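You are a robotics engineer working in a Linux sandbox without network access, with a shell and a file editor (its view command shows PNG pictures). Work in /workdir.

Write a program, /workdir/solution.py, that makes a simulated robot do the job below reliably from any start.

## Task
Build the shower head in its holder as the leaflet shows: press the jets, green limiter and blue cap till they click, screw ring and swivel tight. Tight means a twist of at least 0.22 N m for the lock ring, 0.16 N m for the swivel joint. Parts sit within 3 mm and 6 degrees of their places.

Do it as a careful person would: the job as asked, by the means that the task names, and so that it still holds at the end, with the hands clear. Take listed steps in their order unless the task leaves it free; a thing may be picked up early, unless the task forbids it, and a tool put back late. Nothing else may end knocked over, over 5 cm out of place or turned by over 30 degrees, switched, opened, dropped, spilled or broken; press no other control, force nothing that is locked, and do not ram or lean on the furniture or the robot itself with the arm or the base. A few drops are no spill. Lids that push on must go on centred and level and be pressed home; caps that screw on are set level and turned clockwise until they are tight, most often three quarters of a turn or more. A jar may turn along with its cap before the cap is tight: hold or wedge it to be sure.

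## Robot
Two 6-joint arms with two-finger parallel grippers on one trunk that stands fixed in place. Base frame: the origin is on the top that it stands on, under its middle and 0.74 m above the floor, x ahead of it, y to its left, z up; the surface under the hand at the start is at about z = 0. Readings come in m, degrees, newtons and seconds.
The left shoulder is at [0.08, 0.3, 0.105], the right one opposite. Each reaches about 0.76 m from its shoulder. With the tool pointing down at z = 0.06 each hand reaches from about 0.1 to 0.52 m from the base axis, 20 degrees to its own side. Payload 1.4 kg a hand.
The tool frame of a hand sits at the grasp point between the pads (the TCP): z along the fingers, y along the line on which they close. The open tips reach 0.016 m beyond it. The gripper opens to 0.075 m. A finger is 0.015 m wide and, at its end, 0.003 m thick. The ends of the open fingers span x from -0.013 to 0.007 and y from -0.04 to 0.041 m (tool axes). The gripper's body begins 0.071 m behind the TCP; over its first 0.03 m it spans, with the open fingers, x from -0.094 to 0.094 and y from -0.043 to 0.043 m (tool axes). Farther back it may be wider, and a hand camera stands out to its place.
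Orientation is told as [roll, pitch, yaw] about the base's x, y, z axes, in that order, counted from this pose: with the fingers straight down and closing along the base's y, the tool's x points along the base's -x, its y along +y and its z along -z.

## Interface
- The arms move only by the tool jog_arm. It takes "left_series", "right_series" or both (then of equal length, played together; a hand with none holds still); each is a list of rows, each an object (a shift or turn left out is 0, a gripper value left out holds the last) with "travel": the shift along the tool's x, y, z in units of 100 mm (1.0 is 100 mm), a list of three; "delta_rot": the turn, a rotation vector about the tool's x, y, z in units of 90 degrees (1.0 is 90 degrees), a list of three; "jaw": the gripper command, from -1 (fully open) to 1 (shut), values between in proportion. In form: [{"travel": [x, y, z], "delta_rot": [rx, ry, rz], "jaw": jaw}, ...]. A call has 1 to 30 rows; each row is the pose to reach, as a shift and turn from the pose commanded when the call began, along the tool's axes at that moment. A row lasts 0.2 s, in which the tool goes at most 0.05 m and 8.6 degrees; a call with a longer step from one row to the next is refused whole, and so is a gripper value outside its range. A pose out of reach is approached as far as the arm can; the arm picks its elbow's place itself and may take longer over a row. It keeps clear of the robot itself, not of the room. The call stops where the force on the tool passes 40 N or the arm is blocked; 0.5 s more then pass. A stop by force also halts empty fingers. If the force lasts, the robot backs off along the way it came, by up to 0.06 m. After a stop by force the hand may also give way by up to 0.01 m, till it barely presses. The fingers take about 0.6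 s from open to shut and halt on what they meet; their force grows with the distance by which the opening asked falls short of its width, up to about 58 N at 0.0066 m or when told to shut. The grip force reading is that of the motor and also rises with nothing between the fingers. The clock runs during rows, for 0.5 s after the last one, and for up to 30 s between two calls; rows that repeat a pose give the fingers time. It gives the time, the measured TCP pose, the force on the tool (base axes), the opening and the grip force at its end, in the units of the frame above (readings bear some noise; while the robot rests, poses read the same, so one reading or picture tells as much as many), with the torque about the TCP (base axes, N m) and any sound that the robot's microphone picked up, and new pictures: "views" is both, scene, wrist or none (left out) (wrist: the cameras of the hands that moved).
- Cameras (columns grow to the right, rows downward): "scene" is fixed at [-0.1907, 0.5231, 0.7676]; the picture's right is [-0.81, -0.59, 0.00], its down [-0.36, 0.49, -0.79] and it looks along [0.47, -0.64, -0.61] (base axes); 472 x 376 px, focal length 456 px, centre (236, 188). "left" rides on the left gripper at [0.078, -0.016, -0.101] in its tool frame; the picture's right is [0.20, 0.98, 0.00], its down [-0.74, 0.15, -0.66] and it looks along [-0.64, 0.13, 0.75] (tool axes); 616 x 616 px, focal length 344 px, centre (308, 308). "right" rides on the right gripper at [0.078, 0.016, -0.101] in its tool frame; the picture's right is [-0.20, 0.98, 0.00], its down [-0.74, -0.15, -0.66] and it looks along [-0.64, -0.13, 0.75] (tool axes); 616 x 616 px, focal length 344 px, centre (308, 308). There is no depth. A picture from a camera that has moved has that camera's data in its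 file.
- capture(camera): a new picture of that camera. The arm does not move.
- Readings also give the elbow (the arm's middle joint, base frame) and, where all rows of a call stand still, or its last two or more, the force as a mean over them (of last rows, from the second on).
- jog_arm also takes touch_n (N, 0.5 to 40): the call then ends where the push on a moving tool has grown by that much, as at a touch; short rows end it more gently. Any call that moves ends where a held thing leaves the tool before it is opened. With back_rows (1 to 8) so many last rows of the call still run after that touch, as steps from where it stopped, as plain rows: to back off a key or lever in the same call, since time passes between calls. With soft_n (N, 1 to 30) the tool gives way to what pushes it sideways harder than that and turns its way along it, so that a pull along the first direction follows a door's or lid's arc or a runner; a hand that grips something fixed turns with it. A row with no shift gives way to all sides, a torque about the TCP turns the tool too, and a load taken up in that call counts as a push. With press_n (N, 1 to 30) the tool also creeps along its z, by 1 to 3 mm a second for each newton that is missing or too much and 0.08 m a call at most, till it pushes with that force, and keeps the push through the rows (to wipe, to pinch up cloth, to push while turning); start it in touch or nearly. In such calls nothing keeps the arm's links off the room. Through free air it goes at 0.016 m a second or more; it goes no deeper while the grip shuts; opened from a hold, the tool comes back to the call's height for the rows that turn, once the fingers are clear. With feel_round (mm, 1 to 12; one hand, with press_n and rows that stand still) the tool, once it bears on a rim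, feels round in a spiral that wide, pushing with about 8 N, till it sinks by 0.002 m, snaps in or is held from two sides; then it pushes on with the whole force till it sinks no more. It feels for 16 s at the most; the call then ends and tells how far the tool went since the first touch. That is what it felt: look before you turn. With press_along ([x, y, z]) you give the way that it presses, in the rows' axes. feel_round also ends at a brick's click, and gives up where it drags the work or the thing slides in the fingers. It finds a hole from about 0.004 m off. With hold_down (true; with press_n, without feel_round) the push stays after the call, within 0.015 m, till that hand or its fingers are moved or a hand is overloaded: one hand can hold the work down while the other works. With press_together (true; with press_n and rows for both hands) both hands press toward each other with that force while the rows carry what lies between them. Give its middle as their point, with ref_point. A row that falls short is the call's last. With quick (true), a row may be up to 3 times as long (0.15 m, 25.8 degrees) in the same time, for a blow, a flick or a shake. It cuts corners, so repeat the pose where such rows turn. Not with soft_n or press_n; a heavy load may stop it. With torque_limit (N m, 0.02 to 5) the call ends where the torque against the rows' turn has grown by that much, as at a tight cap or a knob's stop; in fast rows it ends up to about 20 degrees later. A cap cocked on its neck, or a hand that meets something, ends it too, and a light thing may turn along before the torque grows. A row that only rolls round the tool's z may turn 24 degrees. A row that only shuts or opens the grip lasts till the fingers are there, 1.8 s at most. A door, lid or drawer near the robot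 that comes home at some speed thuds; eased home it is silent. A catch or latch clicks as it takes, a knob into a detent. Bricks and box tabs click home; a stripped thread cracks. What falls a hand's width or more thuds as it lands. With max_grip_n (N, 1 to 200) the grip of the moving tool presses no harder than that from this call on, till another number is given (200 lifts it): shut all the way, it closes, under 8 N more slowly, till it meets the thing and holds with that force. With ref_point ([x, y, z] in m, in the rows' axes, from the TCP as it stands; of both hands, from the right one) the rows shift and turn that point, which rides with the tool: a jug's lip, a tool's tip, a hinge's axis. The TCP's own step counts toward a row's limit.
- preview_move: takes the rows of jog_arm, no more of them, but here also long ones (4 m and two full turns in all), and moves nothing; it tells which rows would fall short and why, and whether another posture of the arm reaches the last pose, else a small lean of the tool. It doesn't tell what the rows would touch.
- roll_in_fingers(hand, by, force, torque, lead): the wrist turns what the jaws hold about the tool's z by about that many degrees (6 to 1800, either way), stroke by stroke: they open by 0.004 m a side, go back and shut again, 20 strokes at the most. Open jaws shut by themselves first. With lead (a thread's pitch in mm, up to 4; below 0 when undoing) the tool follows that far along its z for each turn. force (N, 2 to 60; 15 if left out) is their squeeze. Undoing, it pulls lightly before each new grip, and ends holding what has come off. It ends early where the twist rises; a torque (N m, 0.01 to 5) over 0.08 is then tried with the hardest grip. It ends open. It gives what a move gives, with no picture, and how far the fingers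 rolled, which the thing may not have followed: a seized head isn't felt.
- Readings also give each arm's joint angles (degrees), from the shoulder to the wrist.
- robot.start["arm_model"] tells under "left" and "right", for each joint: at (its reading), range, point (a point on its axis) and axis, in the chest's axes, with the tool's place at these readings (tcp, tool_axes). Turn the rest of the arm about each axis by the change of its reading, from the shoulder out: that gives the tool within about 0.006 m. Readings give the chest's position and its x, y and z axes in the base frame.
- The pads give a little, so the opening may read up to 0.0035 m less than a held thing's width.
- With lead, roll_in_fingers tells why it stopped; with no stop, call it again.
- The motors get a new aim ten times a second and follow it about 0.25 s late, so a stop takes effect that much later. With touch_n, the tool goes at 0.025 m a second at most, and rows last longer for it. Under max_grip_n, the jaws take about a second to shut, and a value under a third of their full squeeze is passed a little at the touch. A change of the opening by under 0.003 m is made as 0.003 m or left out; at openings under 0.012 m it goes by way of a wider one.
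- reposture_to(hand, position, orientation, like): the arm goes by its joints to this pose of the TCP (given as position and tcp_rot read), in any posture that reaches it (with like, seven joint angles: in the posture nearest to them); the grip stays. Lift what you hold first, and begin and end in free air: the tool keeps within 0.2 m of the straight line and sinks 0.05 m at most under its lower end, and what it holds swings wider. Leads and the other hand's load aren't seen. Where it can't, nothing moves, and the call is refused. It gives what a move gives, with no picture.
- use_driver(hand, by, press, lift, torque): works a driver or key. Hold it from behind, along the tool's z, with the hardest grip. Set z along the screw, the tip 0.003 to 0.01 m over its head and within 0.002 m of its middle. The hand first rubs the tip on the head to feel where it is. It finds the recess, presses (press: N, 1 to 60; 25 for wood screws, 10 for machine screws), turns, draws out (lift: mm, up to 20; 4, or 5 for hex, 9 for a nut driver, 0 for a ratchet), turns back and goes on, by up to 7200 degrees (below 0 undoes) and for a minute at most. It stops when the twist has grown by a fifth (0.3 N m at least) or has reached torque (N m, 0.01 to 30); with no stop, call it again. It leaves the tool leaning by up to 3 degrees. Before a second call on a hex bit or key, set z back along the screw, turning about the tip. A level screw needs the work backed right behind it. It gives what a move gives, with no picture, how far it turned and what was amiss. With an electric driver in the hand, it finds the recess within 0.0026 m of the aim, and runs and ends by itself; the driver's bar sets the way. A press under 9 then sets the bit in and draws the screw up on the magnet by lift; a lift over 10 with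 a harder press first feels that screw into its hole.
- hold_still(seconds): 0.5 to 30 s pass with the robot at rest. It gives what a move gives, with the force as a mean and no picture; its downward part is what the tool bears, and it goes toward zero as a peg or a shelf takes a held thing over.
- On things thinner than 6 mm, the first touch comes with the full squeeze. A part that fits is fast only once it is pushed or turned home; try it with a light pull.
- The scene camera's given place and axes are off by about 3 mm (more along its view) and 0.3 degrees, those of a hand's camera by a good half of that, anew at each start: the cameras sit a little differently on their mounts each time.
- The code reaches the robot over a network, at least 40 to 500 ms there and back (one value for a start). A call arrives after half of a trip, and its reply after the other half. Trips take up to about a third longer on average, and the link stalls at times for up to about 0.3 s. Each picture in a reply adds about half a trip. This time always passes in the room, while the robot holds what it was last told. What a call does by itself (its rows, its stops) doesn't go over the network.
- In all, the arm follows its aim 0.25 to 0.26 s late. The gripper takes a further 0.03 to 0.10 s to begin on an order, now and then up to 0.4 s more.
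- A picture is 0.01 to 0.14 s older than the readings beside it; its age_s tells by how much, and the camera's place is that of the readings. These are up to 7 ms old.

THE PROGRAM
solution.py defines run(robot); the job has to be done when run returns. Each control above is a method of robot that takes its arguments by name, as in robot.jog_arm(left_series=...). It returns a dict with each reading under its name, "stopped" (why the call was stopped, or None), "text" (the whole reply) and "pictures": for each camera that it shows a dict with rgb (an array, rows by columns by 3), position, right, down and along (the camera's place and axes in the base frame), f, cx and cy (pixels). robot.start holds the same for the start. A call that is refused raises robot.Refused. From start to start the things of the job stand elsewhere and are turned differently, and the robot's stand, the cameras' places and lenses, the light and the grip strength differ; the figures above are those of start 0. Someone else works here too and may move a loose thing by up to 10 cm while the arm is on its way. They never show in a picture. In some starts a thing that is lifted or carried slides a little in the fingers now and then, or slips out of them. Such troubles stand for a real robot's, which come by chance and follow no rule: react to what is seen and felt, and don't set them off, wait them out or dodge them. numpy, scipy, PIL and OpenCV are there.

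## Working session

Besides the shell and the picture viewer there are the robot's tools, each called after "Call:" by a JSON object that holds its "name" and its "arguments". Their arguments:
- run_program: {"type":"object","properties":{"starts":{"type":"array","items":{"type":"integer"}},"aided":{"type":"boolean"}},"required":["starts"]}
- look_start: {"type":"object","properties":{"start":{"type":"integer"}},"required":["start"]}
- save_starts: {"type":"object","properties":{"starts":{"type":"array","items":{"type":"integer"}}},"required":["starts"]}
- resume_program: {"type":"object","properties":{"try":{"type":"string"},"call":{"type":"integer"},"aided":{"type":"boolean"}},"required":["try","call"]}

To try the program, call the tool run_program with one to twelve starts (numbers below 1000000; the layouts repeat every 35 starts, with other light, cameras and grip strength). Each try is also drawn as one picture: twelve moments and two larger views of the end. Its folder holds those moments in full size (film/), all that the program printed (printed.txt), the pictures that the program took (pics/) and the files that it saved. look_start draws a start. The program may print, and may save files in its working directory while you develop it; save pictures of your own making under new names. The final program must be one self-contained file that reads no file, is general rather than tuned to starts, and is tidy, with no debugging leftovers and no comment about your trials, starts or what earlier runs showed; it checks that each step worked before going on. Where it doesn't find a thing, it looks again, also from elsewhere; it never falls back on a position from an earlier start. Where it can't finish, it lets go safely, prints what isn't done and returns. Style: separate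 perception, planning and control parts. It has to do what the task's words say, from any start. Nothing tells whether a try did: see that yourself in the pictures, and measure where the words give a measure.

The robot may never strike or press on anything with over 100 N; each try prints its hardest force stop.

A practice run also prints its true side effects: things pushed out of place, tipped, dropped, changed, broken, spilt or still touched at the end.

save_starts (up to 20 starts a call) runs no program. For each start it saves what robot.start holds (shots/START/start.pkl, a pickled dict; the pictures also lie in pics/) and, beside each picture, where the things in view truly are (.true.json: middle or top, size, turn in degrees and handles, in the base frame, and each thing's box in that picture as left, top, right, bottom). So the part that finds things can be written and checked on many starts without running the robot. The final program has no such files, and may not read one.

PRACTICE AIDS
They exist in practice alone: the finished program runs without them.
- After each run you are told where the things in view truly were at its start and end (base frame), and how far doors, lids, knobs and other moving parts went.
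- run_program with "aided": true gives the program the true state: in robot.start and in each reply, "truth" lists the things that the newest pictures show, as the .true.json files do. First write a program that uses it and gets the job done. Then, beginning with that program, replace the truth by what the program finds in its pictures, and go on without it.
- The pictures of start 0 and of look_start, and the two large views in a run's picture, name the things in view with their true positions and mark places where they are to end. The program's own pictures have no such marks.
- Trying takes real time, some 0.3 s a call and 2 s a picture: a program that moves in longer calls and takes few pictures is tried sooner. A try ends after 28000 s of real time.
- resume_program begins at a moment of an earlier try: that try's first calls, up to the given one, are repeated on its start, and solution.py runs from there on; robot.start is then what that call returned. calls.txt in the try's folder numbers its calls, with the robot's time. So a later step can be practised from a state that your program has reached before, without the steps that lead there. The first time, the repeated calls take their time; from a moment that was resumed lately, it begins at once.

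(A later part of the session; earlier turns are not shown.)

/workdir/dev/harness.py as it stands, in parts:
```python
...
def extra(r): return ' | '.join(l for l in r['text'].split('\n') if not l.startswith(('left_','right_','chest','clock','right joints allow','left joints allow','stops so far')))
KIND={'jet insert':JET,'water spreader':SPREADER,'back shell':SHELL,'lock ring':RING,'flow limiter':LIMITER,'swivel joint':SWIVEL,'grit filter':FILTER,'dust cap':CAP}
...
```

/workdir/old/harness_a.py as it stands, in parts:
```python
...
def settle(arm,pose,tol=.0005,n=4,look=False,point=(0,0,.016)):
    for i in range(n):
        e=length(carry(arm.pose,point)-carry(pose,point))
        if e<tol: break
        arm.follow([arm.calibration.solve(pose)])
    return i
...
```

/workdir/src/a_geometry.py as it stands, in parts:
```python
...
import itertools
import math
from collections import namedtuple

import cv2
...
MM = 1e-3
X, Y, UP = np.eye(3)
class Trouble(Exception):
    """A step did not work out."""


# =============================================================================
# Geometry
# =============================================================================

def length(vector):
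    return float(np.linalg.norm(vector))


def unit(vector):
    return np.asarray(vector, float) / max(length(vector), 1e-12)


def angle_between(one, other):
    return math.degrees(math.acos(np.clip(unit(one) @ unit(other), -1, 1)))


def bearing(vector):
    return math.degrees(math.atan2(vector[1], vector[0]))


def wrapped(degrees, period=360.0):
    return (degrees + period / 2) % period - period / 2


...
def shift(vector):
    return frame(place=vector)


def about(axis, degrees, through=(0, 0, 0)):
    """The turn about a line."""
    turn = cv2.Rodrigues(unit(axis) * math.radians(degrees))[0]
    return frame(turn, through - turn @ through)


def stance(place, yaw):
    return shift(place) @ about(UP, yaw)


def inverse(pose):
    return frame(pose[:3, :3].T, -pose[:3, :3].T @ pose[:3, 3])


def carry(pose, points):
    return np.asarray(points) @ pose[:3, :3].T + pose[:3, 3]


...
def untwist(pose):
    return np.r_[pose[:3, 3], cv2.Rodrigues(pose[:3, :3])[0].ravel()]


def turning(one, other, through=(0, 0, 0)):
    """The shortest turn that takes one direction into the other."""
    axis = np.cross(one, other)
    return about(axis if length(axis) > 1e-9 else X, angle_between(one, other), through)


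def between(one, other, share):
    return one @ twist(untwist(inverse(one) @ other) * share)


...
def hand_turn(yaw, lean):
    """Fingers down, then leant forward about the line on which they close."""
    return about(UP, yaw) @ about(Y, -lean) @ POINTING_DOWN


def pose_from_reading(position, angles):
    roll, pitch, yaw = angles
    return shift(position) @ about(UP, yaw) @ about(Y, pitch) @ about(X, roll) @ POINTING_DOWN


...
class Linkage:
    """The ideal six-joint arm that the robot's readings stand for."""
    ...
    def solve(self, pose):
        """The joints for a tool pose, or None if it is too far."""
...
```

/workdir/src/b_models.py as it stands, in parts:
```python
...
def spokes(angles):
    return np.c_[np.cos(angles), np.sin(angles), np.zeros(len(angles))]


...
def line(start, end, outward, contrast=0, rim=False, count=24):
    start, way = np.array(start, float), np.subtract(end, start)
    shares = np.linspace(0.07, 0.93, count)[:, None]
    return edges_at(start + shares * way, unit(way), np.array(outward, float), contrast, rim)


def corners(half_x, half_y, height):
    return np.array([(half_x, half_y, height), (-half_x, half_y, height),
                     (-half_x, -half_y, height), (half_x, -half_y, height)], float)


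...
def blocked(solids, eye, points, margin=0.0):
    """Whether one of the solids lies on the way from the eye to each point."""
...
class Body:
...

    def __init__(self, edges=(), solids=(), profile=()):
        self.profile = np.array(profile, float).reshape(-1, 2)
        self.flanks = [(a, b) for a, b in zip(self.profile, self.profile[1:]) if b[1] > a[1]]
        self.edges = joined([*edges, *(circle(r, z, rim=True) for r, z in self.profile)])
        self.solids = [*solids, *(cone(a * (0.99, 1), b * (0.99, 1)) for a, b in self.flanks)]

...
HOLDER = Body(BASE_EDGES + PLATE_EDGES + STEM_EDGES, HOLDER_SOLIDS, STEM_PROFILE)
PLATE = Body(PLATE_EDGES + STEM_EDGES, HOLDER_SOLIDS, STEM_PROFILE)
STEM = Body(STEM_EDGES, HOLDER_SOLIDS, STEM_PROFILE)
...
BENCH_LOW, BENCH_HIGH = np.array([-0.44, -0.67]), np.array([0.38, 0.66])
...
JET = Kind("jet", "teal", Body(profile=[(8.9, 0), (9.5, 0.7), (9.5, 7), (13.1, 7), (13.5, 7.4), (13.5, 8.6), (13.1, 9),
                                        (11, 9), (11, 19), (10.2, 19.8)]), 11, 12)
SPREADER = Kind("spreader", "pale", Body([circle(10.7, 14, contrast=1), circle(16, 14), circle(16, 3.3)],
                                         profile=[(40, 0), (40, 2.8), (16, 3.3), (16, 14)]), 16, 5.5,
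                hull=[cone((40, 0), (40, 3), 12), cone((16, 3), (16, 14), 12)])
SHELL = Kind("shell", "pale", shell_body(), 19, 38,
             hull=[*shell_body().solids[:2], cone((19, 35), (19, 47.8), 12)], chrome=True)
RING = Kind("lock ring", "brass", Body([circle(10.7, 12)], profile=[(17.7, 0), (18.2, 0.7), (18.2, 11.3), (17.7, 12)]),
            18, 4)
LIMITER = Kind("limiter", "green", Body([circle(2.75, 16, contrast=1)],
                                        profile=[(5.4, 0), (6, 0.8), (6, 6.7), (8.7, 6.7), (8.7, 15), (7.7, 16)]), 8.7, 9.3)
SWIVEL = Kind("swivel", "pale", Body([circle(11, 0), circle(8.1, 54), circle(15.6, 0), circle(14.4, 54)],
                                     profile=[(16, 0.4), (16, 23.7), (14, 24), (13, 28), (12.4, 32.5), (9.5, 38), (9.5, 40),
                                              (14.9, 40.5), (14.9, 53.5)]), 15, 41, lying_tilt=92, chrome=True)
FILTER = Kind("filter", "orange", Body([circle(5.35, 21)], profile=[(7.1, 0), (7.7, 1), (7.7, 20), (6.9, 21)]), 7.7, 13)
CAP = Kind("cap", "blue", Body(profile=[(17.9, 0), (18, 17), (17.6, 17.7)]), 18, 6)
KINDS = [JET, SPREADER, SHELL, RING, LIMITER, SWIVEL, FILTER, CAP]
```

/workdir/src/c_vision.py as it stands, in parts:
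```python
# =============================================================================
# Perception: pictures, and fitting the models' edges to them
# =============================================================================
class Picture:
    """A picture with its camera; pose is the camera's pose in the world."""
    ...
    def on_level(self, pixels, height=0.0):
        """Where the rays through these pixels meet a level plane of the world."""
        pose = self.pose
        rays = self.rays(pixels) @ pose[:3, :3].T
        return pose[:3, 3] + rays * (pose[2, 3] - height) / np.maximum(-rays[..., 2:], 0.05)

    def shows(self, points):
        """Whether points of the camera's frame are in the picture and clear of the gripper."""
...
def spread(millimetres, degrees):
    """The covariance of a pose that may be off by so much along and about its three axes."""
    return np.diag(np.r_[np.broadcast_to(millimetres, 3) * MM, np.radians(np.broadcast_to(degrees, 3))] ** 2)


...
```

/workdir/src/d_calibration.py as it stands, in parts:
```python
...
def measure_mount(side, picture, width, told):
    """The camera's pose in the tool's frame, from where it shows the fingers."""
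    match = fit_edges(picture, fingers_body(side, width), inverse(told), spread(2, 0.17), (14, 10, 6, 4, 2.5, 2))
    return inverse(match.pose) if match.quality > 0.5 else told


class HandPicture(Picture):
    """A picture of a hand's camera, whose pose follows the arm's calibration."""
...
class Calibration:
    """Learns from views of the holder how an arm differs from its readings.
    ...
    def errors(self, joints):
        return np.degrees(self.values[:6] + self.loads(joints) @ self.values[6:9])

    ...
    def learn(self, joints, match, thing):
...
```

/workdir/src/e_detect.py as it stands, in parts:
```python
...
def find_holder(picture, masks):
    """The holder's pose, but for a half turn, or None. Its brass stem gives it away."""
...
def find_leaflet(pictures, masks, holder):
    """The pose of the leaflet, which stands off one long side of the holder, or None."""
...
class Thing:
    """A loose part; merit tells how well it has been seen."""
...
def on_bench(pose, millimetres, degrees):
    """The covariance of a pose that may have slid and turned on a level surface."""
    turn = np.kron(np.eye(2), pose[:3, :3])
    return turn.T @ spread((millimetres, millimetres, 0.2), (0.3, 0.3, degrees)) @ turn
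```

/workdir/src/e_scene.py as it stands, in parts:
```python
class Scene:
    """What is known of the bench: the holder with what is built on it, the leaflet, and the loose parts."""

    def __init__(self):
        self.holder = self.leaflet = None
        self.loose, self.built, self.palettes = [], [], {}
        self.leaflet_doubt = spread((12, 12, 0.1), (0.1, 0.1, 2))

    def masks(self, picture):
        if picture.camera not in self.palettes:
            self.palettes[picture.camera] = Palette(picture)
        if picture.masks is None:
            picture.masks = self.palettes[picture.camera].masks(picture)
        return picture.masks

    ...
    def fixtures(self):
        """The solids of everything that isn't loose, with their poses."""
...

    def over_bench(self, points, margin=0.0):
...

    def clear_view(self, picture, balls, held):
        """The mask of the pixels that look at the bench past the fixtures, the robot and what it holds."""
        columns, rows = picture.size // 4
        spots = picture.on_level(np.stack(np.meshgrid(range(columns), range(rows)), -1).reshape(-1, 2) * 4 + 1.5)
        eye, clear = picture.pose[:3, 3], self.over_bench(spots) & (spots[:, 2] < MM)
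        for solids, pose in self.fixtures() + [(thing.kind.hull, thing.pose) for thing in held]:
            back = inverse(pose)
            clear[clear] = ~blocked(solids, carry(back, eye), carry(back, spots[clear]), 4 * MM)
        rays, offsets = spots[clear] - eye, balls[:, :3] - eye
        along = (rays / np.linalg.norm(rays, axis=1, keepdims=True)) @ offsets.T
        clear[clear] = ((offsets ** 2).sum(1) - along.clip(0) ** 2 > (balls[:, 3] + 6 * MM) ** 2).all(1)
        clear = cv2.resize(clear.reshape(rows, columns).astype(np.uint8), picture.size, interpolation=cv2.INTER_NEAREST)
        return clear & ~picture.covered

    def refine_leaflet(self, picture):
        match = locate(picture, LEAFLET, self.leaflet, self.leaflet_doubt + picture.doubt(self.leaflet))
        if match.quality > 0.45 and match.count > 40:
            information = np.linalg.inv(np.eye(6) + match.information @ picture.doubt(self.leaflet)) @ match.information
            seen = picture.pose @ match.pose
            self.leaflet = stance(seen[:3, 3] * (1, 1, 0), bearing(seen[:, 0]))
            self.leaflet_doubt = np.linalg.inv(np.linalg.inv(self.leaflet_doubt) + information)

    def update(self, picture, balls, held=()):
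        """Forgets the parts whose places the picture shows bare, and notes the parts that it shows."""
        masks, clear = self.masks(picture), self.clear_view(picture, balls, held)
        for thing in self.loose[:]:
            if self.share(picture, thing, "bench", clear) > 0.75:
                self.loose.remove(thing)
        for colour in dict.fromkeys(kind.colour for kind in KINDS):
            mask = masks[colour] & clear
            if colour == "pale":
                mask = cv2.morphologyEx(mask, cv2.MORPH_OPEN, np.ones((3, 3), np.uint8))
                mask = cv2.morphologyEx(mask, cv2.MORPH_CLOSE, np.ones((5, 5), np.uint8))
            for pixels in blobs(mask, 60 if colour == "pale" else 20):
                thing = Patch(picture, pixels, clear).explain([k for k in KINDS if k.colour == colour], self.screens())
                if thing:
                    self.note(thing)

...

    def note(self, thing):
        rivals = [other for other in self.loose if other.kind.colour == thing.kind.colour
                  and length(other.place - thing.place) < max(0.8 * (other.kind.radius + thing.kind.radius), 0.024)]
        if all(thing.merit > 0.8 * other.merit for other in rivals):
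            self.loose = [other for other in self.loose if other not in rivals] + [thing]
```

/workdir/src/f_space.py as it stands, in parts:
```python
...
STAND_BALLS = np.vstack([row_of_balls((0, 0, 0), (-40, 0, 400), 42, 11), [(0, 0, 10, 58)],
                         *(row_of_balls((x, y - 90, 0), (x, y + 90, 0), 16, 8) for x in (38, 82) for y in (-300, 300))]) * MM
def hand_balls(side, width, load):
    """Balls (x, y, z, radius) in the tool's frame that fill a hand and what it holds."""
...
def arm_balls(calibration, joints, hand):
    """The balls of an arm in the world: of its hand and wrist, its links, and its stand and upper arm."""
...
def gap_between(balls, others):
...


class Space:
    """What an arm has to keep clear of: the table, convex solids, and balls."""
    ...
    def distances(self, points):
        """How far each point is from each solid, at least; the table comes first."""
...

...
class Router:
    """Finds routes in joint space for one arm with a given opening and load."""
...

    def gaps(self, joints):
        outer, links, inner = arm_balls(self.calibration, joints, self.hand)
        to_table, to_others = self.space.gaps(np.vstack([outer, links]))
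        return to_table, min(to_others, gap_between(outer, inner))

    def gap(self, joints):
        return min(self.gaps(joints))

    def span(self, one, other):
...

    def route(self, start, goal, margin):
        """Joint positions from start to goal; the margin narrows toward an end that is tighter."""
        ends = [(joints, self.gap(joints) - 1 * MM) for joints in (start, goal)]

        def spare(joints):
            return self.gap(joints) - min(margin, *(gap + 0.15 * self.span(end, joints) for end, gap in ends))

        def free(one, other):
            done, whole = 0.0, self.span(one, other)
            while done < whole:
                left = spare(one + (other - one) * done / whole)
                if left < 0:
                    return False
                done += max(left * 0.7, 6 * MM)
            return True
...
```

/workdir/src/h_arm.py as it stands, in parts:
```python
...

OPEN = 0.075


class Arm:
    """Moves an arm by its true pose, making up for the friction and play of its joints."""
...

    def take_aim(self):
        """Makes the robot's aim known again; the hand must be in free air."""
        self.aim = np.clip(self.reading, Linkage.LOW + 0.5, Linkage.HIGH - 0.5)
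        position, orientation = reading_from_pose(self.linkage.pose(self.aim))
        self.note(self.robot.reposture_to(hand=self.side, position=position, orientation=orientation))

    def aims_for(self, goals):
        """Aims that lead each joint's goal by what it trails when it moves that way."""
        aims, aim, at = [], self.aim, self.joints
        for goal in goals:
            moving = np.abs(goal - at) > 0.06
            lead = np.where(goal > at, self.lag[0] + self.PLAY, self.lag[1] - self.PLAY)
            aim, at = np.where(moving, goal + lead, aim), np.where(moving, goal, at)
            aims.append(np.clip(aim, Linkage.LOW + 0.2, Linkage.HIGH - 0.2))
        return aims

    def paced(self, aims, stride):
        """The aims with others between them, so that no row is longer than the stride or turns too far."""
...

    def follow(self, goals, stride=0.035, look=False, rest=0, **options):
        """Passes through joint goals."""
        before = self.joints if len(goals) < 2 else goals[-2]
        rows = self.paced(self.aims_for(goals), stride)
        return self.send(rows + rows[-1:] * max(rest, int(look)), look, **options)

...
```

```bash
cd /workdir; export OMP_NUM_THREADS=1; python - <<'E'
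s=open('src/e_scene.py').read()
a=s.index('    def clear_view('); b=s.index('    def refine_leaflet')
s=s[:a]+'''    def in_sight(self, eye, spots, balls, held=()):
        """Whether spots of the bench can be seen past the fixtures, the robot and what it holds."""
        clear = self.over_bench(spots) & (spots[:, 2] < 2 * self.CELL)
        for solids, pose in self.fixtures() + [(thing.kind.hull, thing.pose) for thing in held]:
            back = inverse(pose)
            clear[clear] = ~blocked(solids, carry(back, eye), carry(back, spots[clear]), 4 * MM)
        rays, offsets = spots[clear] - eye, balls[:, :3] - eye
        along = (rays / np.linalg.norm(rays, axis=1, keepdims=True)) @ offsets.T
        clear[clear] = ((offsets ** 2).sum(1) - along.clip(0) ** 2 > (balls[:, 3] + 6 * MM) ** 2).all(1)
        return clear

    def clear_view(self, picture, balls, held):
        """The mask of the pixels that show the bench or what lies loose on it."""
        columns, rows = picture.size // 4
        spots = picture.on_level(np.stack(np.meshgrid(range(columns), range(rows)), -1).reshape(-1, 2) * 4 + 1.5)
        clear = self.in_sight(picture.pose[:3, 3], spots, balls, held).reshape(rows, columns)
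        return cv2.resize(clear.astype(np.uint8), picture.size, interpolation=cv2.INTER_NEAREST) & ~picture.covered

    def cells_shown(self, picture, camera, balls, held=()):
        """Which cells of the bench such a picture shows well, all round, from a camera pose."""
        points = carry(inverse(camera), self.cells)
        shown = picture.shows(points) & (np.linalg.norm(points, axis=1) < min(0.62, 2.4 * camera[2, 3]))
        shown[shown] = self.in_sight(camera[:3, 3], self.cells[shown], balls, held)
        return cv2.erode(shown.reshape(self.unseen.shape).astype(np.uint8), np.ones((3, 3), np.uint8)) > 0

'''+s[b:]
s=s.replace('''    def __init__(self):
        self.holder = self.leaflet = None
''','''    CELL = 0.015

    def __init__(self):
        self.holder = self.leaflet = self.cells = self.unseen = None
''')
s=s.replace('''    def masks(self, picture):''','''    def settle(self, holder, leaflet):
        """Takes the fixtures' poses, and lays a grid of cells over the bench."""
        self.holder = holder if carry(inverse(holder), leaflet[:3, 3])[0] > 0 else holder @ about(UP, 180)
        self.leaflet = leaflet
        xs, ys = np.meshgrid(*(np.arange(low, high, self.CELL) for low, high in zip(BENCH_LOW, BENCH_HIGH)))
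        self.cells = carry(self.holder, np.c_[xs.ravel(), ys.ravel(), np.zeros(xs.size)])
        self.unseen = np.ones(xs.shape, bool)

    def masks(self, picture):''')
s=s.replace('''        for thing in self.loose[:]:
''','''        self.unseen &= ~self.cells_shown(picture, picture.pose, balls, held)
        for thing in self.loose[:]:
''')
s=s.replace("                if thing:\n","                if thing and thing.merit > 1:\n")
a=s.index('    def note(')
s=s[:a]+'''    def note(self, thing):
        """Adds a sighting unless a better one holds its place. A piece of a large part may look like a small one."""
        rivals = [other for other in self.loose if other.kind.colour == thing.kind.colour
                  and length(other.place - thing.place) < max(0.8 * (other.kind.radius + thing.kind.radius), 0.024)]
        if all(thing.merit > 0.8 * other.merit * (other.kind.radius / thing.kind.radius) ** 1.5 for other in rivals):
            self.loose = [other for other in self.loose if other not in rivals] + [thing]

    def forget(self, thing):
        self.loose = [other for other in self.loose if other is not thing]

    def of_kind(self, kind):
        return [thing for thing in self.loose if thing.kind is kind]
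'''
open('src/e_scene.py','w').write(s)

s=open('src/c_vision.py').read()
s+='''

class Estimate:
    """A body's pose, refined from one picture to the next while the camera moves a little."""

    def __init__(self, body, pose, doubt):
        self.body, self.pose, self.doubt = body, pose, doubt

    def refine(self, picture, screens=(), least=0.3):
        """True if the picture showed the body."""
        self.doubt = self.doubt + spread(0.4, 0.15)
        match = locate(picture, self.body, self.pose, self.doubt, screens)
        if match.quality > least:
            self.pose = picture.pose @ match.pose
            self.doubt = np.linalg.inv(np.linalg.inv(self.doubt) + match.information)
        return match.quality > least
'''
open('src/c_vision.py','w').write(s)

s=open('src/b_models.py').read()
s=s.replace("15, 41, lying_tilt","15, 39.5, lying_tilt").replace("            18, 4)","            18, 4.5)")
s+='''

# The steps of the leaflet. Heights are those of the part's foot over the bench: at mouth it meets the rim
# that it has to pass, it drops freely down to free, and it is fast at home. guide is what it is lined up with.
# fixing is "rest", "snap" or "screw"; twist is what a screwed part must bear, in N m.
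Step = namedtuple("Step", "kind spot mouth free home fixing twist guide")


def leaflet_step(kind, mouth, free, home, fixing, twist=0.0, guide=(STEM, 0), spot=(0, 0, 0)):
    return Step(kind, np.array(spot) * MM, mouth * MM, free * MM, home * MM, fixing, twist,
                (guide[0], shift(UP * guide[1] * MM)))


STEPS = [*(leaflet_step(JET, 20, 14, 13, "snap", guide=(PLATE, 0), spot=spot) for spot in corners(34, 34, 0)),
         leaflet_step(SPREADER, 94, 33.6, 33.6, "rest"),
         leaflet_step(SHELL, 59, 20.3, 20.3, "rest"),
         leaflet_step(RING, 94, 73.5, 68, "screw", 0.22),
         leaflet_step(LIMITER, 94, 89, 88, "snap"),
         leaflet_step(SWIVEL, 104, 89, 84, "screw", 0.16),
         leaflet_step(FILTER, 138, 126.5, 126.5, "rest", guide=(SWIVEL.body, 84)),
         leaflet_step(CAP, 138, 134.3, 133.3, "snap", guide=(SWIVEL.body, 84))]
PITCH = 2 * MM
'''
open('src/b_models.py','w').write(s)

s=open('src/f_space.py').read()
s=s.replace('''        return to_table, min(to_others, gap_between(outer, inner))

    def gap(self, joints):
        return min(self.gaps(joints))
''','''        return np.array([to_table, min(to_others, gap_between(outer, inner))])
''').replace('''    def gaps(self, joints):
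''','''    def gaps(self, joints):
        """The arm's distance from the bench, and from everything else."""
''')
s=s.replace('''    def route(self, start, goal, margin):
        """Joint positions from start to goal; the margin narrows toward an end that is tighter."""
        ends = [(joints, self.gap(joints) - 1 * MM) for joints in (start, goal)]

        def spare(joints):
            return self.gap(joints) - min(margin, *(gap + 0.15 * self.span(end, joints) for end, gap in ends))
''','''    def route(self, start, goal, margins):
        """Joint positions from start to goal; the margins narrow toward an end that is tighter."""
        ends = [(joints, self.gaps(joints) - 2 * MM) for joints in (start, goal)]

        def spare(joints):
            needed = np.min([margins, *(gaps + 0.15 * self.span(end, joints) for end, gaps in ends)], axis=0)
            return (self.gaps(joints) - needed).min()
''')
open('src/f_space.py','w').write(s)
E
cat > src/g_plan.py <<'E'
# =============================================================================
# Planning: views, grasps and places to set things down
# =============================================================================

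OPEN = 0.075
HOVER = 0.05
DRAWN_IN = np.array([0.0, -38, 104, 84, 90, 0])

# A way to take a part: the tool's pose, the tilt between the tool and the part's axis, and how easy it is.
Grasp = namedtuple("Grasp", "arm thing tool tilt ease")
# A way to put a part in: its yaw, how far it can be turned clockwise from there, and how easy that is.
Entry = namedtuple("Entry", "yaw stroke ease")


def holding(kind, tilt):
    """A part's pose in the frame of a tool that holds it, tilted from its axis about the closing line."""
    angle = math.radians(tilt)
    height = kind.tip_height + (6 * abs(math.cos(angle)) + 5.5 * abs(math.sin(angle))) * MM
    return inverse(shift(UP * height) @ hand_turn(0, tilt) @ shift((0, 0, -10 * MM)))


def opening_for(kind):
    return min(OPEN, kind.grip_width + 0.022)


def spins(pose):
    """The pose turned about the part's own axis in all the ways that keep its y axis level."""
    if abs(pose[2, 2]) > 0.9:
        return [pose @ about(UP, spin) for spin in range(0, 360, 12)]
    level = math.degrees(math.atan2(pose[2, 1], pose[2, 0]))
    return [pose @ about(UP, level + spin) for spin in (0, 180)]


def tilt_of(pose):
    return angle_between(pose[:3, 2], UP)


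class Planner:
    TILTS = (10, 0, 20, -10, 30, -20, 38, -30, 45)

    def __init__(self, scene, arms):
        self.scene, self.arms = scene, arms
        self.random = np.random.default_rng(0)

    def robot_balls(self, arm=None):
        """The balls of the robot, but for those of the given arm."""
        return np.vstack([STAND_BALLS, *(balls for other in self.arms if other is not arm
                                         for balls in other.balls(other.joints))])

    def in_the_way(self, arm, joints):
        """The balls of the robot that may show in the pictures of an arm's camera."""
        return np.vstack([self.robot_balls(arm), *arm.balls(joints)[1:]])

    def router(self, arm, width, load=None, without=None):
        loose = [(thing.kind.hull, thing.pose) for thing in self.scene.loose if thing is not without]
        return Router(arm.calibration, Space(self.scene.fixtures() + loose, self.robot_balls(arm)), width, load)

    # ---- views

    def view(self, router, point, distance, yaw, lean, gaps=(0.07, 0.04)):
        """Joints from which the camera looks at a point past the fingers, near a wished yaw and lean; or None."""
        calibration, linkage = router.calibration, router.calibration.linkage
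        back = shift(-calibration.mount[:3, 3] - distance * unit((-0.36, -0.05 * linkage.sign, 1)))
        wishes = sorted(itertools.product(range(-100, 101, 20), range(-20, 61, 10)),
                        key=lambda wish: abs(wish[0] - yaw) / 3 + abs(wish[1] - lean))
        for yaw, lean in wishes:
            joints = calibration.solve(shift(point) @ hand_turn(bearing(point - linkage.root) + yaw, lean) @ back)
            if linkage.room(joints) > 3 and (router.gaps(joints) > gaps).all():
                return joints
        return None

    def search_view(self, wanted, picture, favoured):
        """The arm and joints that show most of the wanted cells of the bench; picture is a sample for each arm."""
        best = 0.0, None, None
        aims = self.scene.cells[self.random.choice(wanted.size, 14, p=wanted.ravel() / wanted.sum())]
        for arm in self.arms:
            router = self.router(arm, OPEN)
            for point in aims:
                joints = self.view(router, point, self.random.uniform(0.26, 0.4), self.random.uniform(-70, 70), 10)
                if joints is not None:
                    camera, balls = arm.calibration.camera(joints), self.in_the_way(arm, joints)
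                    gain = wanted[self.scene.cells_shown(picture(arm), camera, balls)].sum()
                    best = max(best, (gain if arm is favoured else 0.4 * gain, arm, joints), key=lambda entry: entry[0])
        return best[1:]

    def parking(self, arm):
        router = self.router(arm, OPEN)
        choices = [DRAWN_IN + (swing, 0, 0, 0, 0, 0) for swing in (-30, -15, 0, 15, 30)]
        return max(choices, key=lambda joints: min(router.gaps(joints)[1], 0.035))

    # ---- grasps

    @staticmethod
    def ease(router, tool, rises, least_gap=3 * MM):
        """How easy a tool pose is for an arm, with the way up from it; -inf if it can't be had."""
        calibration = router.calibration
        joints = [calibration.solve(shift(UP * rise) @ tool) for rise in (0, *rises)]
        room = min(map(calibration.linkage.room, joints))
        if room < 1.5:
            return -math.inf
        gaps = np.array([router.gaps(each) for each in joints])
        if gaps[0, 0] < 1.5 * MM or gaps[:, 1].min() < least_gap:
            return -math.inf
        return (min(gaps[1:, 1].min(), 0.014) / MM + min(gaps[1, 0], 0.018) / MM / 2 + min(room, 10) / 2
                - abs(joints[0][5]) / 30 - abs(joints[0][4] - 90) / 15)

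    def grasps(self, arm, thing, tilt, router=None):
        """The ways for an arm to take a part at this tilt, easiest first."""
        router = router or self.router(arm, opening_for(thing.kind), without=thing)
        tools = [pose @ inverse(holding(thing.kind, tilt)) for pose in spins(thing.pose)]
        found = [Grasp(arm, thing, tool, tilt, self.ease(router, tool, (0.01, HOVER))) for tool in tools if tool[2, 2] < -0.4]
        return sorted((grasp for grasp in found if grasp.ease > -math.inf), key=lambda grasp: -grasp.ease)

    def hover_height(self, step):
        """How high a part's foot is held over its place before it goes in."""
        tops = [part.pose[2, 3] + part.kind.height for part in self.scene.built]
        return (step.mouth if step.spot.any() else max([94 * MM, *tops])) + 0.022

    def entry(self, arm, step, held, router=None):
        """The easiest way to put a held part in, or None."""
        router = router or self.router(arm, step.kind.grip_width + 0.016)
        spot, hover = carry(self.scene.holder, step.spot) + UP * step.home, self.hover_height(step) - step.home
        yaws = bearing(self.scene.holder[:, 0]) + np.arange(0, 360, 90 if step.kind.square else 10)
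        eases = np.array([self.ease(router, stance(spot, yaw) @ inverse(held), (0.01, hover), 0.3 * MM) for yaw in yaws])
        entries = []
        for count in range(3, 13) if step.fixing == "screw" else (0,):
            worst = np.min([np.roll(eases, back) for back in range(count + 1)], axis=0)
            entries.append(Entry(yaws[worst.argmax()], count * 10, worst.max() + count * 0.8))
        best = max(entries, key=lambda entry: entry.ease)
        return best if best.ease > -math.inf else None

    def direct_grasp(self, arm, thing, step):
        """The easiest grasp with which the arm can both take the part and put it in, or None."""
        if not thing.upright:
            return None
        taking = self.router(arm, opening_for(thing.kind), without=thing)
        putting = self.router(arm, thing.kind.grip_width + 0.016, without=thing)
        best, highest = None, -math.inf
        for tilt in self.TILTS:
            for grasp in self.grasps(arm, thing, tilt, taking)[:6 if thing.kind.square else 1]:
                entry = self.entry(arm, step, inverse(grasp.tool) @ thing.pose, putting)
                score = grasp.ease + entry.ease - abs(tilt - 5) / 5 if entry else -math.inf
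                if score > highest:
                    best, highest = grasp, score
        return best

    # ---- setting down

    def free_spots(self, thing, builder):
        """Spots of the bench with room for a part, the handiest for the building arm first."""
        spots = self.scene.cells.reshape(*self.scene.unseen.shape, 3)[::2, ::2].reshape(-1, 3)
        space = self.router(None, thing)
        points = spots + UP * 0.008
        room = space.distances(points)[1:].min(0)
        room = np.minimum(room, (np.linalg.norm(points[:, None] - space.balls[:, :3], axis=2) - space.balls[:, 3]).min(1))
        room -= thing.kind.radius
        reach = np.linalg.norm((spots - builder.linkage.root)[:, :2], axis=1)
        cost = np.abs(reach - 0.3) + 0.25 * np.linalg.norm(spots - thing.place, axis=1) - 4 * np.minimum(room, 0.07)
        usable = (room > 0.015) & self.scene.over_bench(spots, 0.1) & (reach > 0.17) & (reach < 0.56)
        return spots[usable][np.argsort(cost[usable])]

    def set_down(self, arm, thing, held, rest, builder, handy):
        """A resting pose in which the arm can leave a part that it holds so, and which is handy; or None."""
        router, tried = self.router(arm, opening_for(thing.kind), without=thing), 0
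        for spot in self.free_spots(thing, builder):
            facing = bearing(spot - arm.linkage.root)
            poses = [stance(spot, facing + yaw) @ spun for yaw in range(0, 360, 20)
                     for spun in (spins(rest) if abs(rest[2, 2]) < 0.9 else [rest])]
            eases = np.array([self.ease(router, pose @ inverse(held), (0.01, HOVER), 8 * MM) for pose in poses])
            for index in np.argsort(-eases)[:1 if abs(rest[2, 2]) > 0.9 else 6]:
                if eases[index] > -math.inf:
                    tried += 1
                    if handy(Thing(thing.kind, poses[index]), thing):
                        return poses[index]
            if tried > 25:
                break
        return None

    def handy_for(self, builder, step):
        """A test of whether the building arm gets on with a part that rests so."""
        def handy(thing, former):
            router = self.router(builder, opening_for(thing.kind), without=former)
            tilts = self.TILTS if thing.upright else self.tilts_between(thing.pose, np.eye(4))
            return any(self.grasps(builder, thing, tilt, router)
                       and (not thing.upright or self.entry(builder, step, holding(thing.kind, tilt))) for tilt in tilts)
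        return handy

    def tilts_between(self, one, other):
        """The tilts of a grasp that may serve for two resting poses."""
        if max(tilt_of(one), tilt_of(other)) < 20:
            return self.TILTS
        low, high = sorted((tilt_of(one), tilt_of(other)))
        return [sign * tilt for tilt in np.linspace(high - 52, low + 52, 3 if high - low > 45 else 7) for sign in (1, -1)]

    def relay(self, builder, thing, step):
        """A grasp and a resting pose that bring a part nearer to being put in, or None."""
        handy = self.handy_for(builder, step)
        for rest, arm in itertools.product(thing.kind.rests, sorted(self.arms, key=lambda arm: arm is not builder)):
            if abs(tilt_of(rest) - tilt_of(thing.pose)) > 110:
                continue
            router = self.router(arm, opening_for(thing.kind), without=thing)
            grasps = [grasp for tilt in self.tilts_between(thing.pose, rest)
                      for grasp in self.grasps(arm, thing, tilt, router)[:1]]
            for grasp in sorted(grasps, key=lambda grasp: angle_between(grasp.tool[:3, 2], -UP) / 5 - grasp.ease)[:4]:
                pose = self.set_down(arm, thing, holding(thing.kind, grasp.tilt), rest, builder, handy)
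                if pose is not None:
                    return grasp, rest
        return None
E
python - <<'E'
s=open('/workdir/src/g_plan.py').read()
s=s.replace('''    def router(self, arm, width, load=None, without=None):
        loose = [(thing.kind.hull, thing.pose) for thing in self.scene.loose if thing is not without]
        return Router(arm.calibration, Space(self.scene.fixtures() + loose, self.robot_balls(arm)), width, load)
''','''    def space(self, balls, without=None):
        loose = [(thing.kind.hull, thing.pose) for thing in self.scene.loose if thing is not without]
        return Space(self.scene.fixtures() + loose, balls)

    def router(self, arm, width, load=None, without=None):
        """A router for an arm; the other one is drawn in before this one moves."""
        others = [balls for other in self.arms if other is not arm for balls in other.balls(other.parking)]
        return Router(arm.calibration, self.space(np.vstack([STAND_BALLS, *others]), without), width, load)
''')
s=s.replace("        space = self.router(None, thing)\n","        space = self.space(STAND_BALLS, thing)\n")
s=s.replace('''    def search_view(self, wanted, picture, favoured):
        """The arm and joints that show most of the wanted cells of the bench; picture is a sample for each arm."""''','''    def search_view(self, wanted, favoured):
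        """The arm and the joints that show most of the wanted cells of the bench."""''').replace("cells_shown(picture(arm), camera","cells_shown(arm.first_picture, camera")
open('/workdir/src/g_plan.py','w').write(s)

s=open('/workdir/src/h_arm.py').read()
s=s.replace("OPEN = 0.075\n\n\n","")
a=s.index('    def __init__'); b=s.index('    def take_aim')
s=s[:a]+'''    STIFFNESS = np.array([80.0, 80, 80, 10, 10, 10])

    def __init__(self, robot, side):
        self.robot, self.side, self.linkage = robot, side, Linkage(side)
        self.opening, self.load, self.sounds, self.parking = OPEN, None, [], DRAWN_IN
        told = pose_from_reading(robot.start[f"{side}_position"], robot.start[f"{side}_tcp_rot"])
        self.aim = self.linkage.solve(told)
        self.note(robot.start)
        picture = Picture(robot.start["pictures"][side], side)
        self.calibration = Calibration(self.linkage, measure_mount(side, picture, self.width, inverse(told) @ picture.told))
        self.first_picture = self.picture()

    def note(self, reply):
        side, self.reply = self.side, reply
        reading = self.linkage.solve(pose_from_reading(reply[f"{side}_position"], reply[f"{side}_tcp_rot"]))
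        self.reading = np.delete(reply[f"{side}_joint angles"], 2) if reading is None else reading
        self.joints = self.reading - self.PLAY * np.clip((self.aim - self.reading) / (0.55 * self.LAG), -1, 1)
        self.width, self.torque = reply[f"{side}_width"], np.array(reply[f"{side}_torque"])
        self.sounds += re.findall(r"heard: (.*)", reply.get("text") or "")

    def call(self, control, **arguments):
        try:
            return getattr(self.robot, control)(**arguments)
        except self.robot.Refused as refusal:
            raise Trouble(f"the robot refused a move ({refusal})") from None

    @property
    def pose(self):
        return self.calibration.pose(self.joints)

    def balls(self, joints):
        return arm_balls(self.calibration, joints, hand_balls(self.side, self.width, self.load))

    def picture(self):
        """What the hand's camera shows now."""
        if self.side not in (self.reply.get("pictures") or {}):
            self.reply = {**self.reply, "pictures": self.call("capture", camera=self.side)["pictures"]}
        return HandPicture(self.reply["pictures"][self.side], self.calibration, self.joints, self.width)

    def send(self, aims, look=False, **options):
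        """Plays joint aims as rows; True if all of them ran."""
        aims = self.paced(aims, 0.045)
        for first in range(0, len(aims), 30):
            batch, back = aims[first:first + 30], inverse(self.linkage.pose(self.aim))
            steps = [untwist(back @ self.linkage.pose(aim)) for aim in batch]
            rows = [{"travel": (step[:3] * 10).tolist(), "delta_rot": (step[3:] * 2 / math.pi).tolist(),
                     "jaw": 1 - 2 * self.opening / OPEN} for step in steps]
            views = "wrist" if look and first + 30 >= len(aims) else "none"
            reply = self.call("jog_arm", **{f"{self.side}_series": rows}, views=views, **options)
            self.aim = batch[-1]
            self.note(reply)
            cut_short = bool(reply["stopped"]) or "out of reach" in reply["text"]
            if "commanded pose is now the measured one" in reply["text"]:
                self.aim = self.reading
            elif cut_short:
                self.take_aim()
            self.check_load()
            if cut_short:
                return False
        return True

    def check_load(self):
        if self.load and self.width < self.load.kind.grip_width - 0.0065:
            load, self.load = self.load, None
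            raise Missing(Thing(load.kind, self.pose @ load.pose), "slipped out of the fingers")

'''+s[b:]
s=s.replace('self.note(self.robot.reposture_to(hand=self.side,','self.note(self.call("reposture_to", hand=self.side,')
s=s.replace("            lead = np.where(goal > at, self.lag[0] + self.PLAY, self.lag[1] - self.PLAY)\n            aim, at = np.where(moving, goal + lead, aim)","            lead = np.sign(goal - at) * (self.LAG + self.PLAY)\n            aim, at = np.where(moving, goal + lead, aim)")
s=s.replace("0.38])\n\n    STIFF","0.38])\n    STIFF")
a=s.index('    def follow(')
s=s[:a]+'''    def follow(self, goals, stride=0.03, look=False):
        """Passes through joint goals in free air."""
        rows = self.paced(self.aims_for(goals), stride)
        if not self.send(rows + rows[-1:] * int(look), look):
            raise Trouble(f"the {self.side} arm was stopped on its way")

    def joints_for(self, pose):
        joints = self.calibration.solve(pose)
        if self.linkage.room(joints) < -0.5:
            raise Trouble(f"a pose is out of the {self.side} arm's reach")
        return joints

    def move_straight(self, pose, look=False):
        start = self.pose
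        step = untwist(inverse(start) @ pose)
        count = 1 + int(max(length(step[:3]) / 0.008, length(step[3:]) / 0.1))
        self.follow([self.joints_for(between(start, pose, (index + 1) / count)) for index in range(count)], look=look)

    def glide_down(self, pose, rise):
        """Comes down to a pose after a short run-up, so that each joint arrives from one side only."""
        goals = [self.joints_for(shift(UP * height) @ pose) for height in np.linspace(rise, 0, 2 + round(rise / 0.003))]
        way = np.where(goals[-1] >= goals[0], 1, -1)
        lead = way * (self.LAG + self.PLAY)
        self.send([goals[0] - lead - way * 0.25] * 2 + [goals[0] + lead] + [goal + lead for goal in goals])

    def approach(self, pose, rise=0.006):
        """Glides down till the fingertips are where this pose has them."""
        offset, tips = UP * MM, (0, 0, 0.016)
        for _ in range(4):
            self.glide_down(shift(offset) @ pose, rise)
            miss = carry(self.pose, tips) - carry(pose, tips)
            if length(miss[:2]) < 1 * MM and abs(miss[2]) < 0.7 * MM:
                break
            offset = offset - 0.7 * np.clip(miss, -3 * MM, 3 * MM)

    def pushing(self, aim, point, force):
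        """The aim that adds a force at a point to this one."""
        jacobian = self.linkage.jacobian(aim + self.calibration.errors(aim), carry(inverse(self.calibration.stand), point))
        return aim + np.degrees(force @ jacobian[:3] / self.STIFFNESS)

    def relax(self):
        self.send([self.reading] * 2)

    def grip(self, opening):
        self.opening = opening
        self.send([self.aim] * 2)
'''
open('/workdir/src/h_arm.py','w').write(s)
s=open('/workdir/src/a_geometry.py').read()
s=s.replace("import math\n","import math\nimport re\n").replace('''    """A step did not work out."""
''','''    """A step did not work out."""


class Missing(Trouble):
    """A part is no longer where it was."""

    def __init__(self, thing, how):
        super().__init__(f"the {thing.kind.name} {how}")
        self.thing = thing
''')
open('/workdir/src/a_geometry.py','w').write(s)
E
cat > src/i_hand.py <<'E'
# =============================================================================
# Control: looking, taking and setting down
# =============================================================================

def squared_up(held, kind):
    """A part's pose in the tool's frame once the closing pads have centred it."""
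    band = UP * (kind.tip_height + 4 * MM)
    held = turning(held[:3, 2], held[:3, 2] * (1, 0, 1), carry(held, band)) @ held
    held = shift(-Y * carry(held, band)[1]) @ held
    return held if kind.square else held @ about(UP, bearing(held[1, :2]) - 90)


class Hand(Arm):
    """An arm that looks about, finds its way and handles parts."""

    def __init__(self, robot, side, scene):
        super().__init__(robot, side)
        self.scene, self.planner = scene, None

    @property
    def held(self):
        """What the hand holds, with its pose in the world."""
        return [Thing(self.load.kind, self.pose @ self.load.pose)] if self.load else []

    def screens(self):
        return self.scene.screens() + [(thing.kind.body, thing.pose) for thing in self.held]

    def draw_in(self):
        """From the starting pose to above the arm's own stand."""
        self.follow([self.joints - (0, 42, 0, 0, 0, 0)])
        self.take_aim()
        self.follow([DRAWN_IN])

    def calibrate(self, picture):
        """Learns from the holder if the picture shows it; gives its pose as seen from here, or None."""
        holder = self.scene.holder
        screens = self.screens()[1:] if self.scene.leaflet is not None else []
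        match = locate(picture, HOLDER, holder, picture.doubt(holder) + spread(0.7, 0.2), screens)
        if match.quality < 0.55 or match.count < (60 if len(self.calibration.views) > 3 else 150):
            return None
        self.calibration.learn(picture.joints, match, holder)
        return picture.pose @ match.pose

    def survey(self, picture):
        self.scene.update(picture, self.planner.in_the_way(self, self.joints), self.held)

    def look(self):
        picture = self.picture()
        self.calibrate(picture)
        self.survey(picture)
        return picture

    def travel(self, joints, look=True):
        """Goes to a joint goal, high over the bench and clear of all that is known."""
        router = self.planner.router(self, max(self.width, self.opening), self.load)
        margin = 0.022 if len(self.calibration.views) > 2 else 0.045
        self.follow(router.route(self.joints, joints, (0.06, margin)), look=look)

    def park(self):
        if np.abs(self.joints - self.parking).max() > 3:
            self.travel(self.parking, look=False)

    def get_bearings(self):
        """Calibrates the arm by looking at the holder from all sides."""
        pictures, middle = [], self.scene.holder[:3, 3] + UP * 0.02
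        far = max(0.0, length(middle - self.linkage.root) - 0.5)
        for yaw, lean, distance in ((0, 25, 0.33), (-60, 10, 0.28), (-30, 35, 0.25), (30, 0, 0.26), (70, 25, 0.27),
                                    (-20, 0, 0.3), (40, 35, 0.3), (0, 15, 0.22)):
            joints = self.planner.view(self.planner.router(self, OPEN), middle, distance + far, yaw, lean, (0.08, 0.045))
            if joints is not None and len(self.calibration.views) < 5:
                self.travel(joints)
                pictures.append(self.picture())
                self.calibrate(pictures[-1])
        if len(self.calibration.views) < 2:
            raise Trouble(f"the {self.side} hand doesn't see the holder")
        for picture in pictures:
            self.scene.refine_leaflet(picture)
        for picture in pictures:
            self.scene.update(picture, self.planner.in_the_way(self, picture.joints))

    def rise(self, height, look=False):
        """Goes straight up, as far as the arm can."""
        for share in (1, 0.7, 0.45, 0.2):
            pose = shift(UP * height * share) @ self.pose
            if self.linkage.room(self.calibration.solve(pose)) > 0.5:
                return self.move_straight(pose, look)

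    def hover_over(self, grasp):
        """Goes over a part and looks; gives the part as now seen if it still lies as the grasp expects."""
        planned = grasp.thing
        self.opening = opening_for(planned.kind)
        self.travel(self.joints_for(shift(UP * HOVER) @ grasp.tool))
        planned.merit *= 0.3
        picture = self.look()
        near = [thing for thing in self.scene.of_kind(planned.kind) if length(thing.place - planned.place) < 0.04]
        if not near:
            raise Missing(planned, "has been moved")
        thing = min(near, key=lambda thing: length(thing.place - planned.place))
        turned = angle_between(thing.pose[:3, 2], planned.pose[:3, 2])
        return (thing, picture) if length(thing.place - planned.place) < 0.008 and turned < 10 else (None, None)

    def close_on(self, grasp, thing, picture):
        """Goes down over a part, following it by eye, and shuts the fingers on it."""
        kind, planned = thing.kind, grasp.thing
        estimate = Estimate(kind.body, thing.pose, on_bench(thing.pose, 1.5, 4) + picture.doubt(thing.pose))
        self.scene.forget(thing)

        def tool_pose():
            if not estimate.refine(picture, self.scene.screens()):
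                raise Missing(thing, "isn't where it was seen")
            lying = abs(planned.pose[2, 2]) < 0.9
            yaw = bearing(estimate.pose[:, 2]) - bearing(planned.pose[:, 2]) if lying else 0
            return stance(carry(estimate.pose, kind.middle), yaw) @ shift(-planned.place) @ grasp.tool

        self.move_straight(shift(UP * 0.016) @ tool_pose(), look=True)
        picture = self.picture()
        goal = tool_pose()
        for _ in range(2):
            self.approach(goal)
            picture = self.picture()
            goal = tool_pose()
            if length((goal - self.pose)[:3, 3]) < 1.8 * MM:
                break
        held = squared_up(inverse(self.pose) @ estimate.pose, kind)
        self.shut_on(Thing(kind, held))

    def shut_on(self, load):
        self.grip(0)
        if abs(self.width + 1.5 * MM - load.kind.grip_width) > 4 * MM:
            self.grip(opening_for(load.kind))
            raise Missing(Thing(load.kind, self.pose @ load.pose), "wasn't gripped as planned")
        self.load = load

    def watch_load(self, picture):
        """Measures how the part sits between the pads, along which it may have slid and turned."""
        kind, held, tool = self.load.kind, self.load.pose, self.pose
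        screens, pads = self.scene.screens(), (0, 0, 0.011)

        def fitted(pose, millimetres, degrees):
            in_pads = np.kron(np.eye(2), pose[:3, :3])
            doubt = in_pads.T @ spread((millimetres, 0.4, millimetres), (0.7, degrees, 1.5)) @ in_pads
            return locate(picture, kind.body, tool @ pose, doubt, screens)

        match = fitted(held, 0.9, 1)
        slid = max((fitted(about(Y, turn, pads) @ held, 2.5, 5) for turn in (0, -9, 9)), key=lambda each: each.quality)
        match = slid if slid.quality > match.quality + 0.1 else match
        if match.quality > 0.3:
            self.load = Thing(kind, self.calibration.mount @ match.pose)

    def lift(self):
        self.rise(HOVER, look=True)
        self.watch_load(self.picture())

    def let_go(self, opening=None):
        self.relax()
        load, self.load = self.load, None
        self.grip(opening or opening_for(load.kind))

    def put_down(self, pose):
        """Lowers the held part onto the bench till it stands, and leaves it."""
        kind = self.load.kind
        for depth in np.arange(2.5, 14, 2.5) * MM:
            goal = shift(-UP * depth) @ pose @ inverse(self.load.pose)
            self.glide_down(goal, depth + 0.008)
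            if (self.pose - goal)[2, 3] > 1.5 * MM:
                break
        placed = shift((self.held[0].pose - pose)[:3, 3] * (1, 1, 0)) @ pose
        self.let_go()
        self.scene.loose.append(Thing(kind, placed, 10))
        self.rise(HOVER, look=True)
        self.look()
E
cat > src/j_fit.py <<'E'
# =============================================================================
# Control: putting a part in
# =============================================================================

class Fitting:
    """One step of the leaflet, from the moment that a hand holds the part."""

    def __init__(self, hand, step):
        self.hand, self.step, self.scene = hand, step, hand.scene
        self.mark, self.entry, self.held = self.scene.holder @ self.scene.plate, None, None
        self.offset, self.yaw = np.zeros(3), 0.0

    def part_pose(self, height, turn=0.0):
        return stance(carry(self.mark, self.step.spot) + self.offset + UP * height, self.yaw + turn)

    def tool_pose(self, height, turn=0.0):
        return self.part_pose(height, turn) @ inverse(self.held)

    def foot(self):
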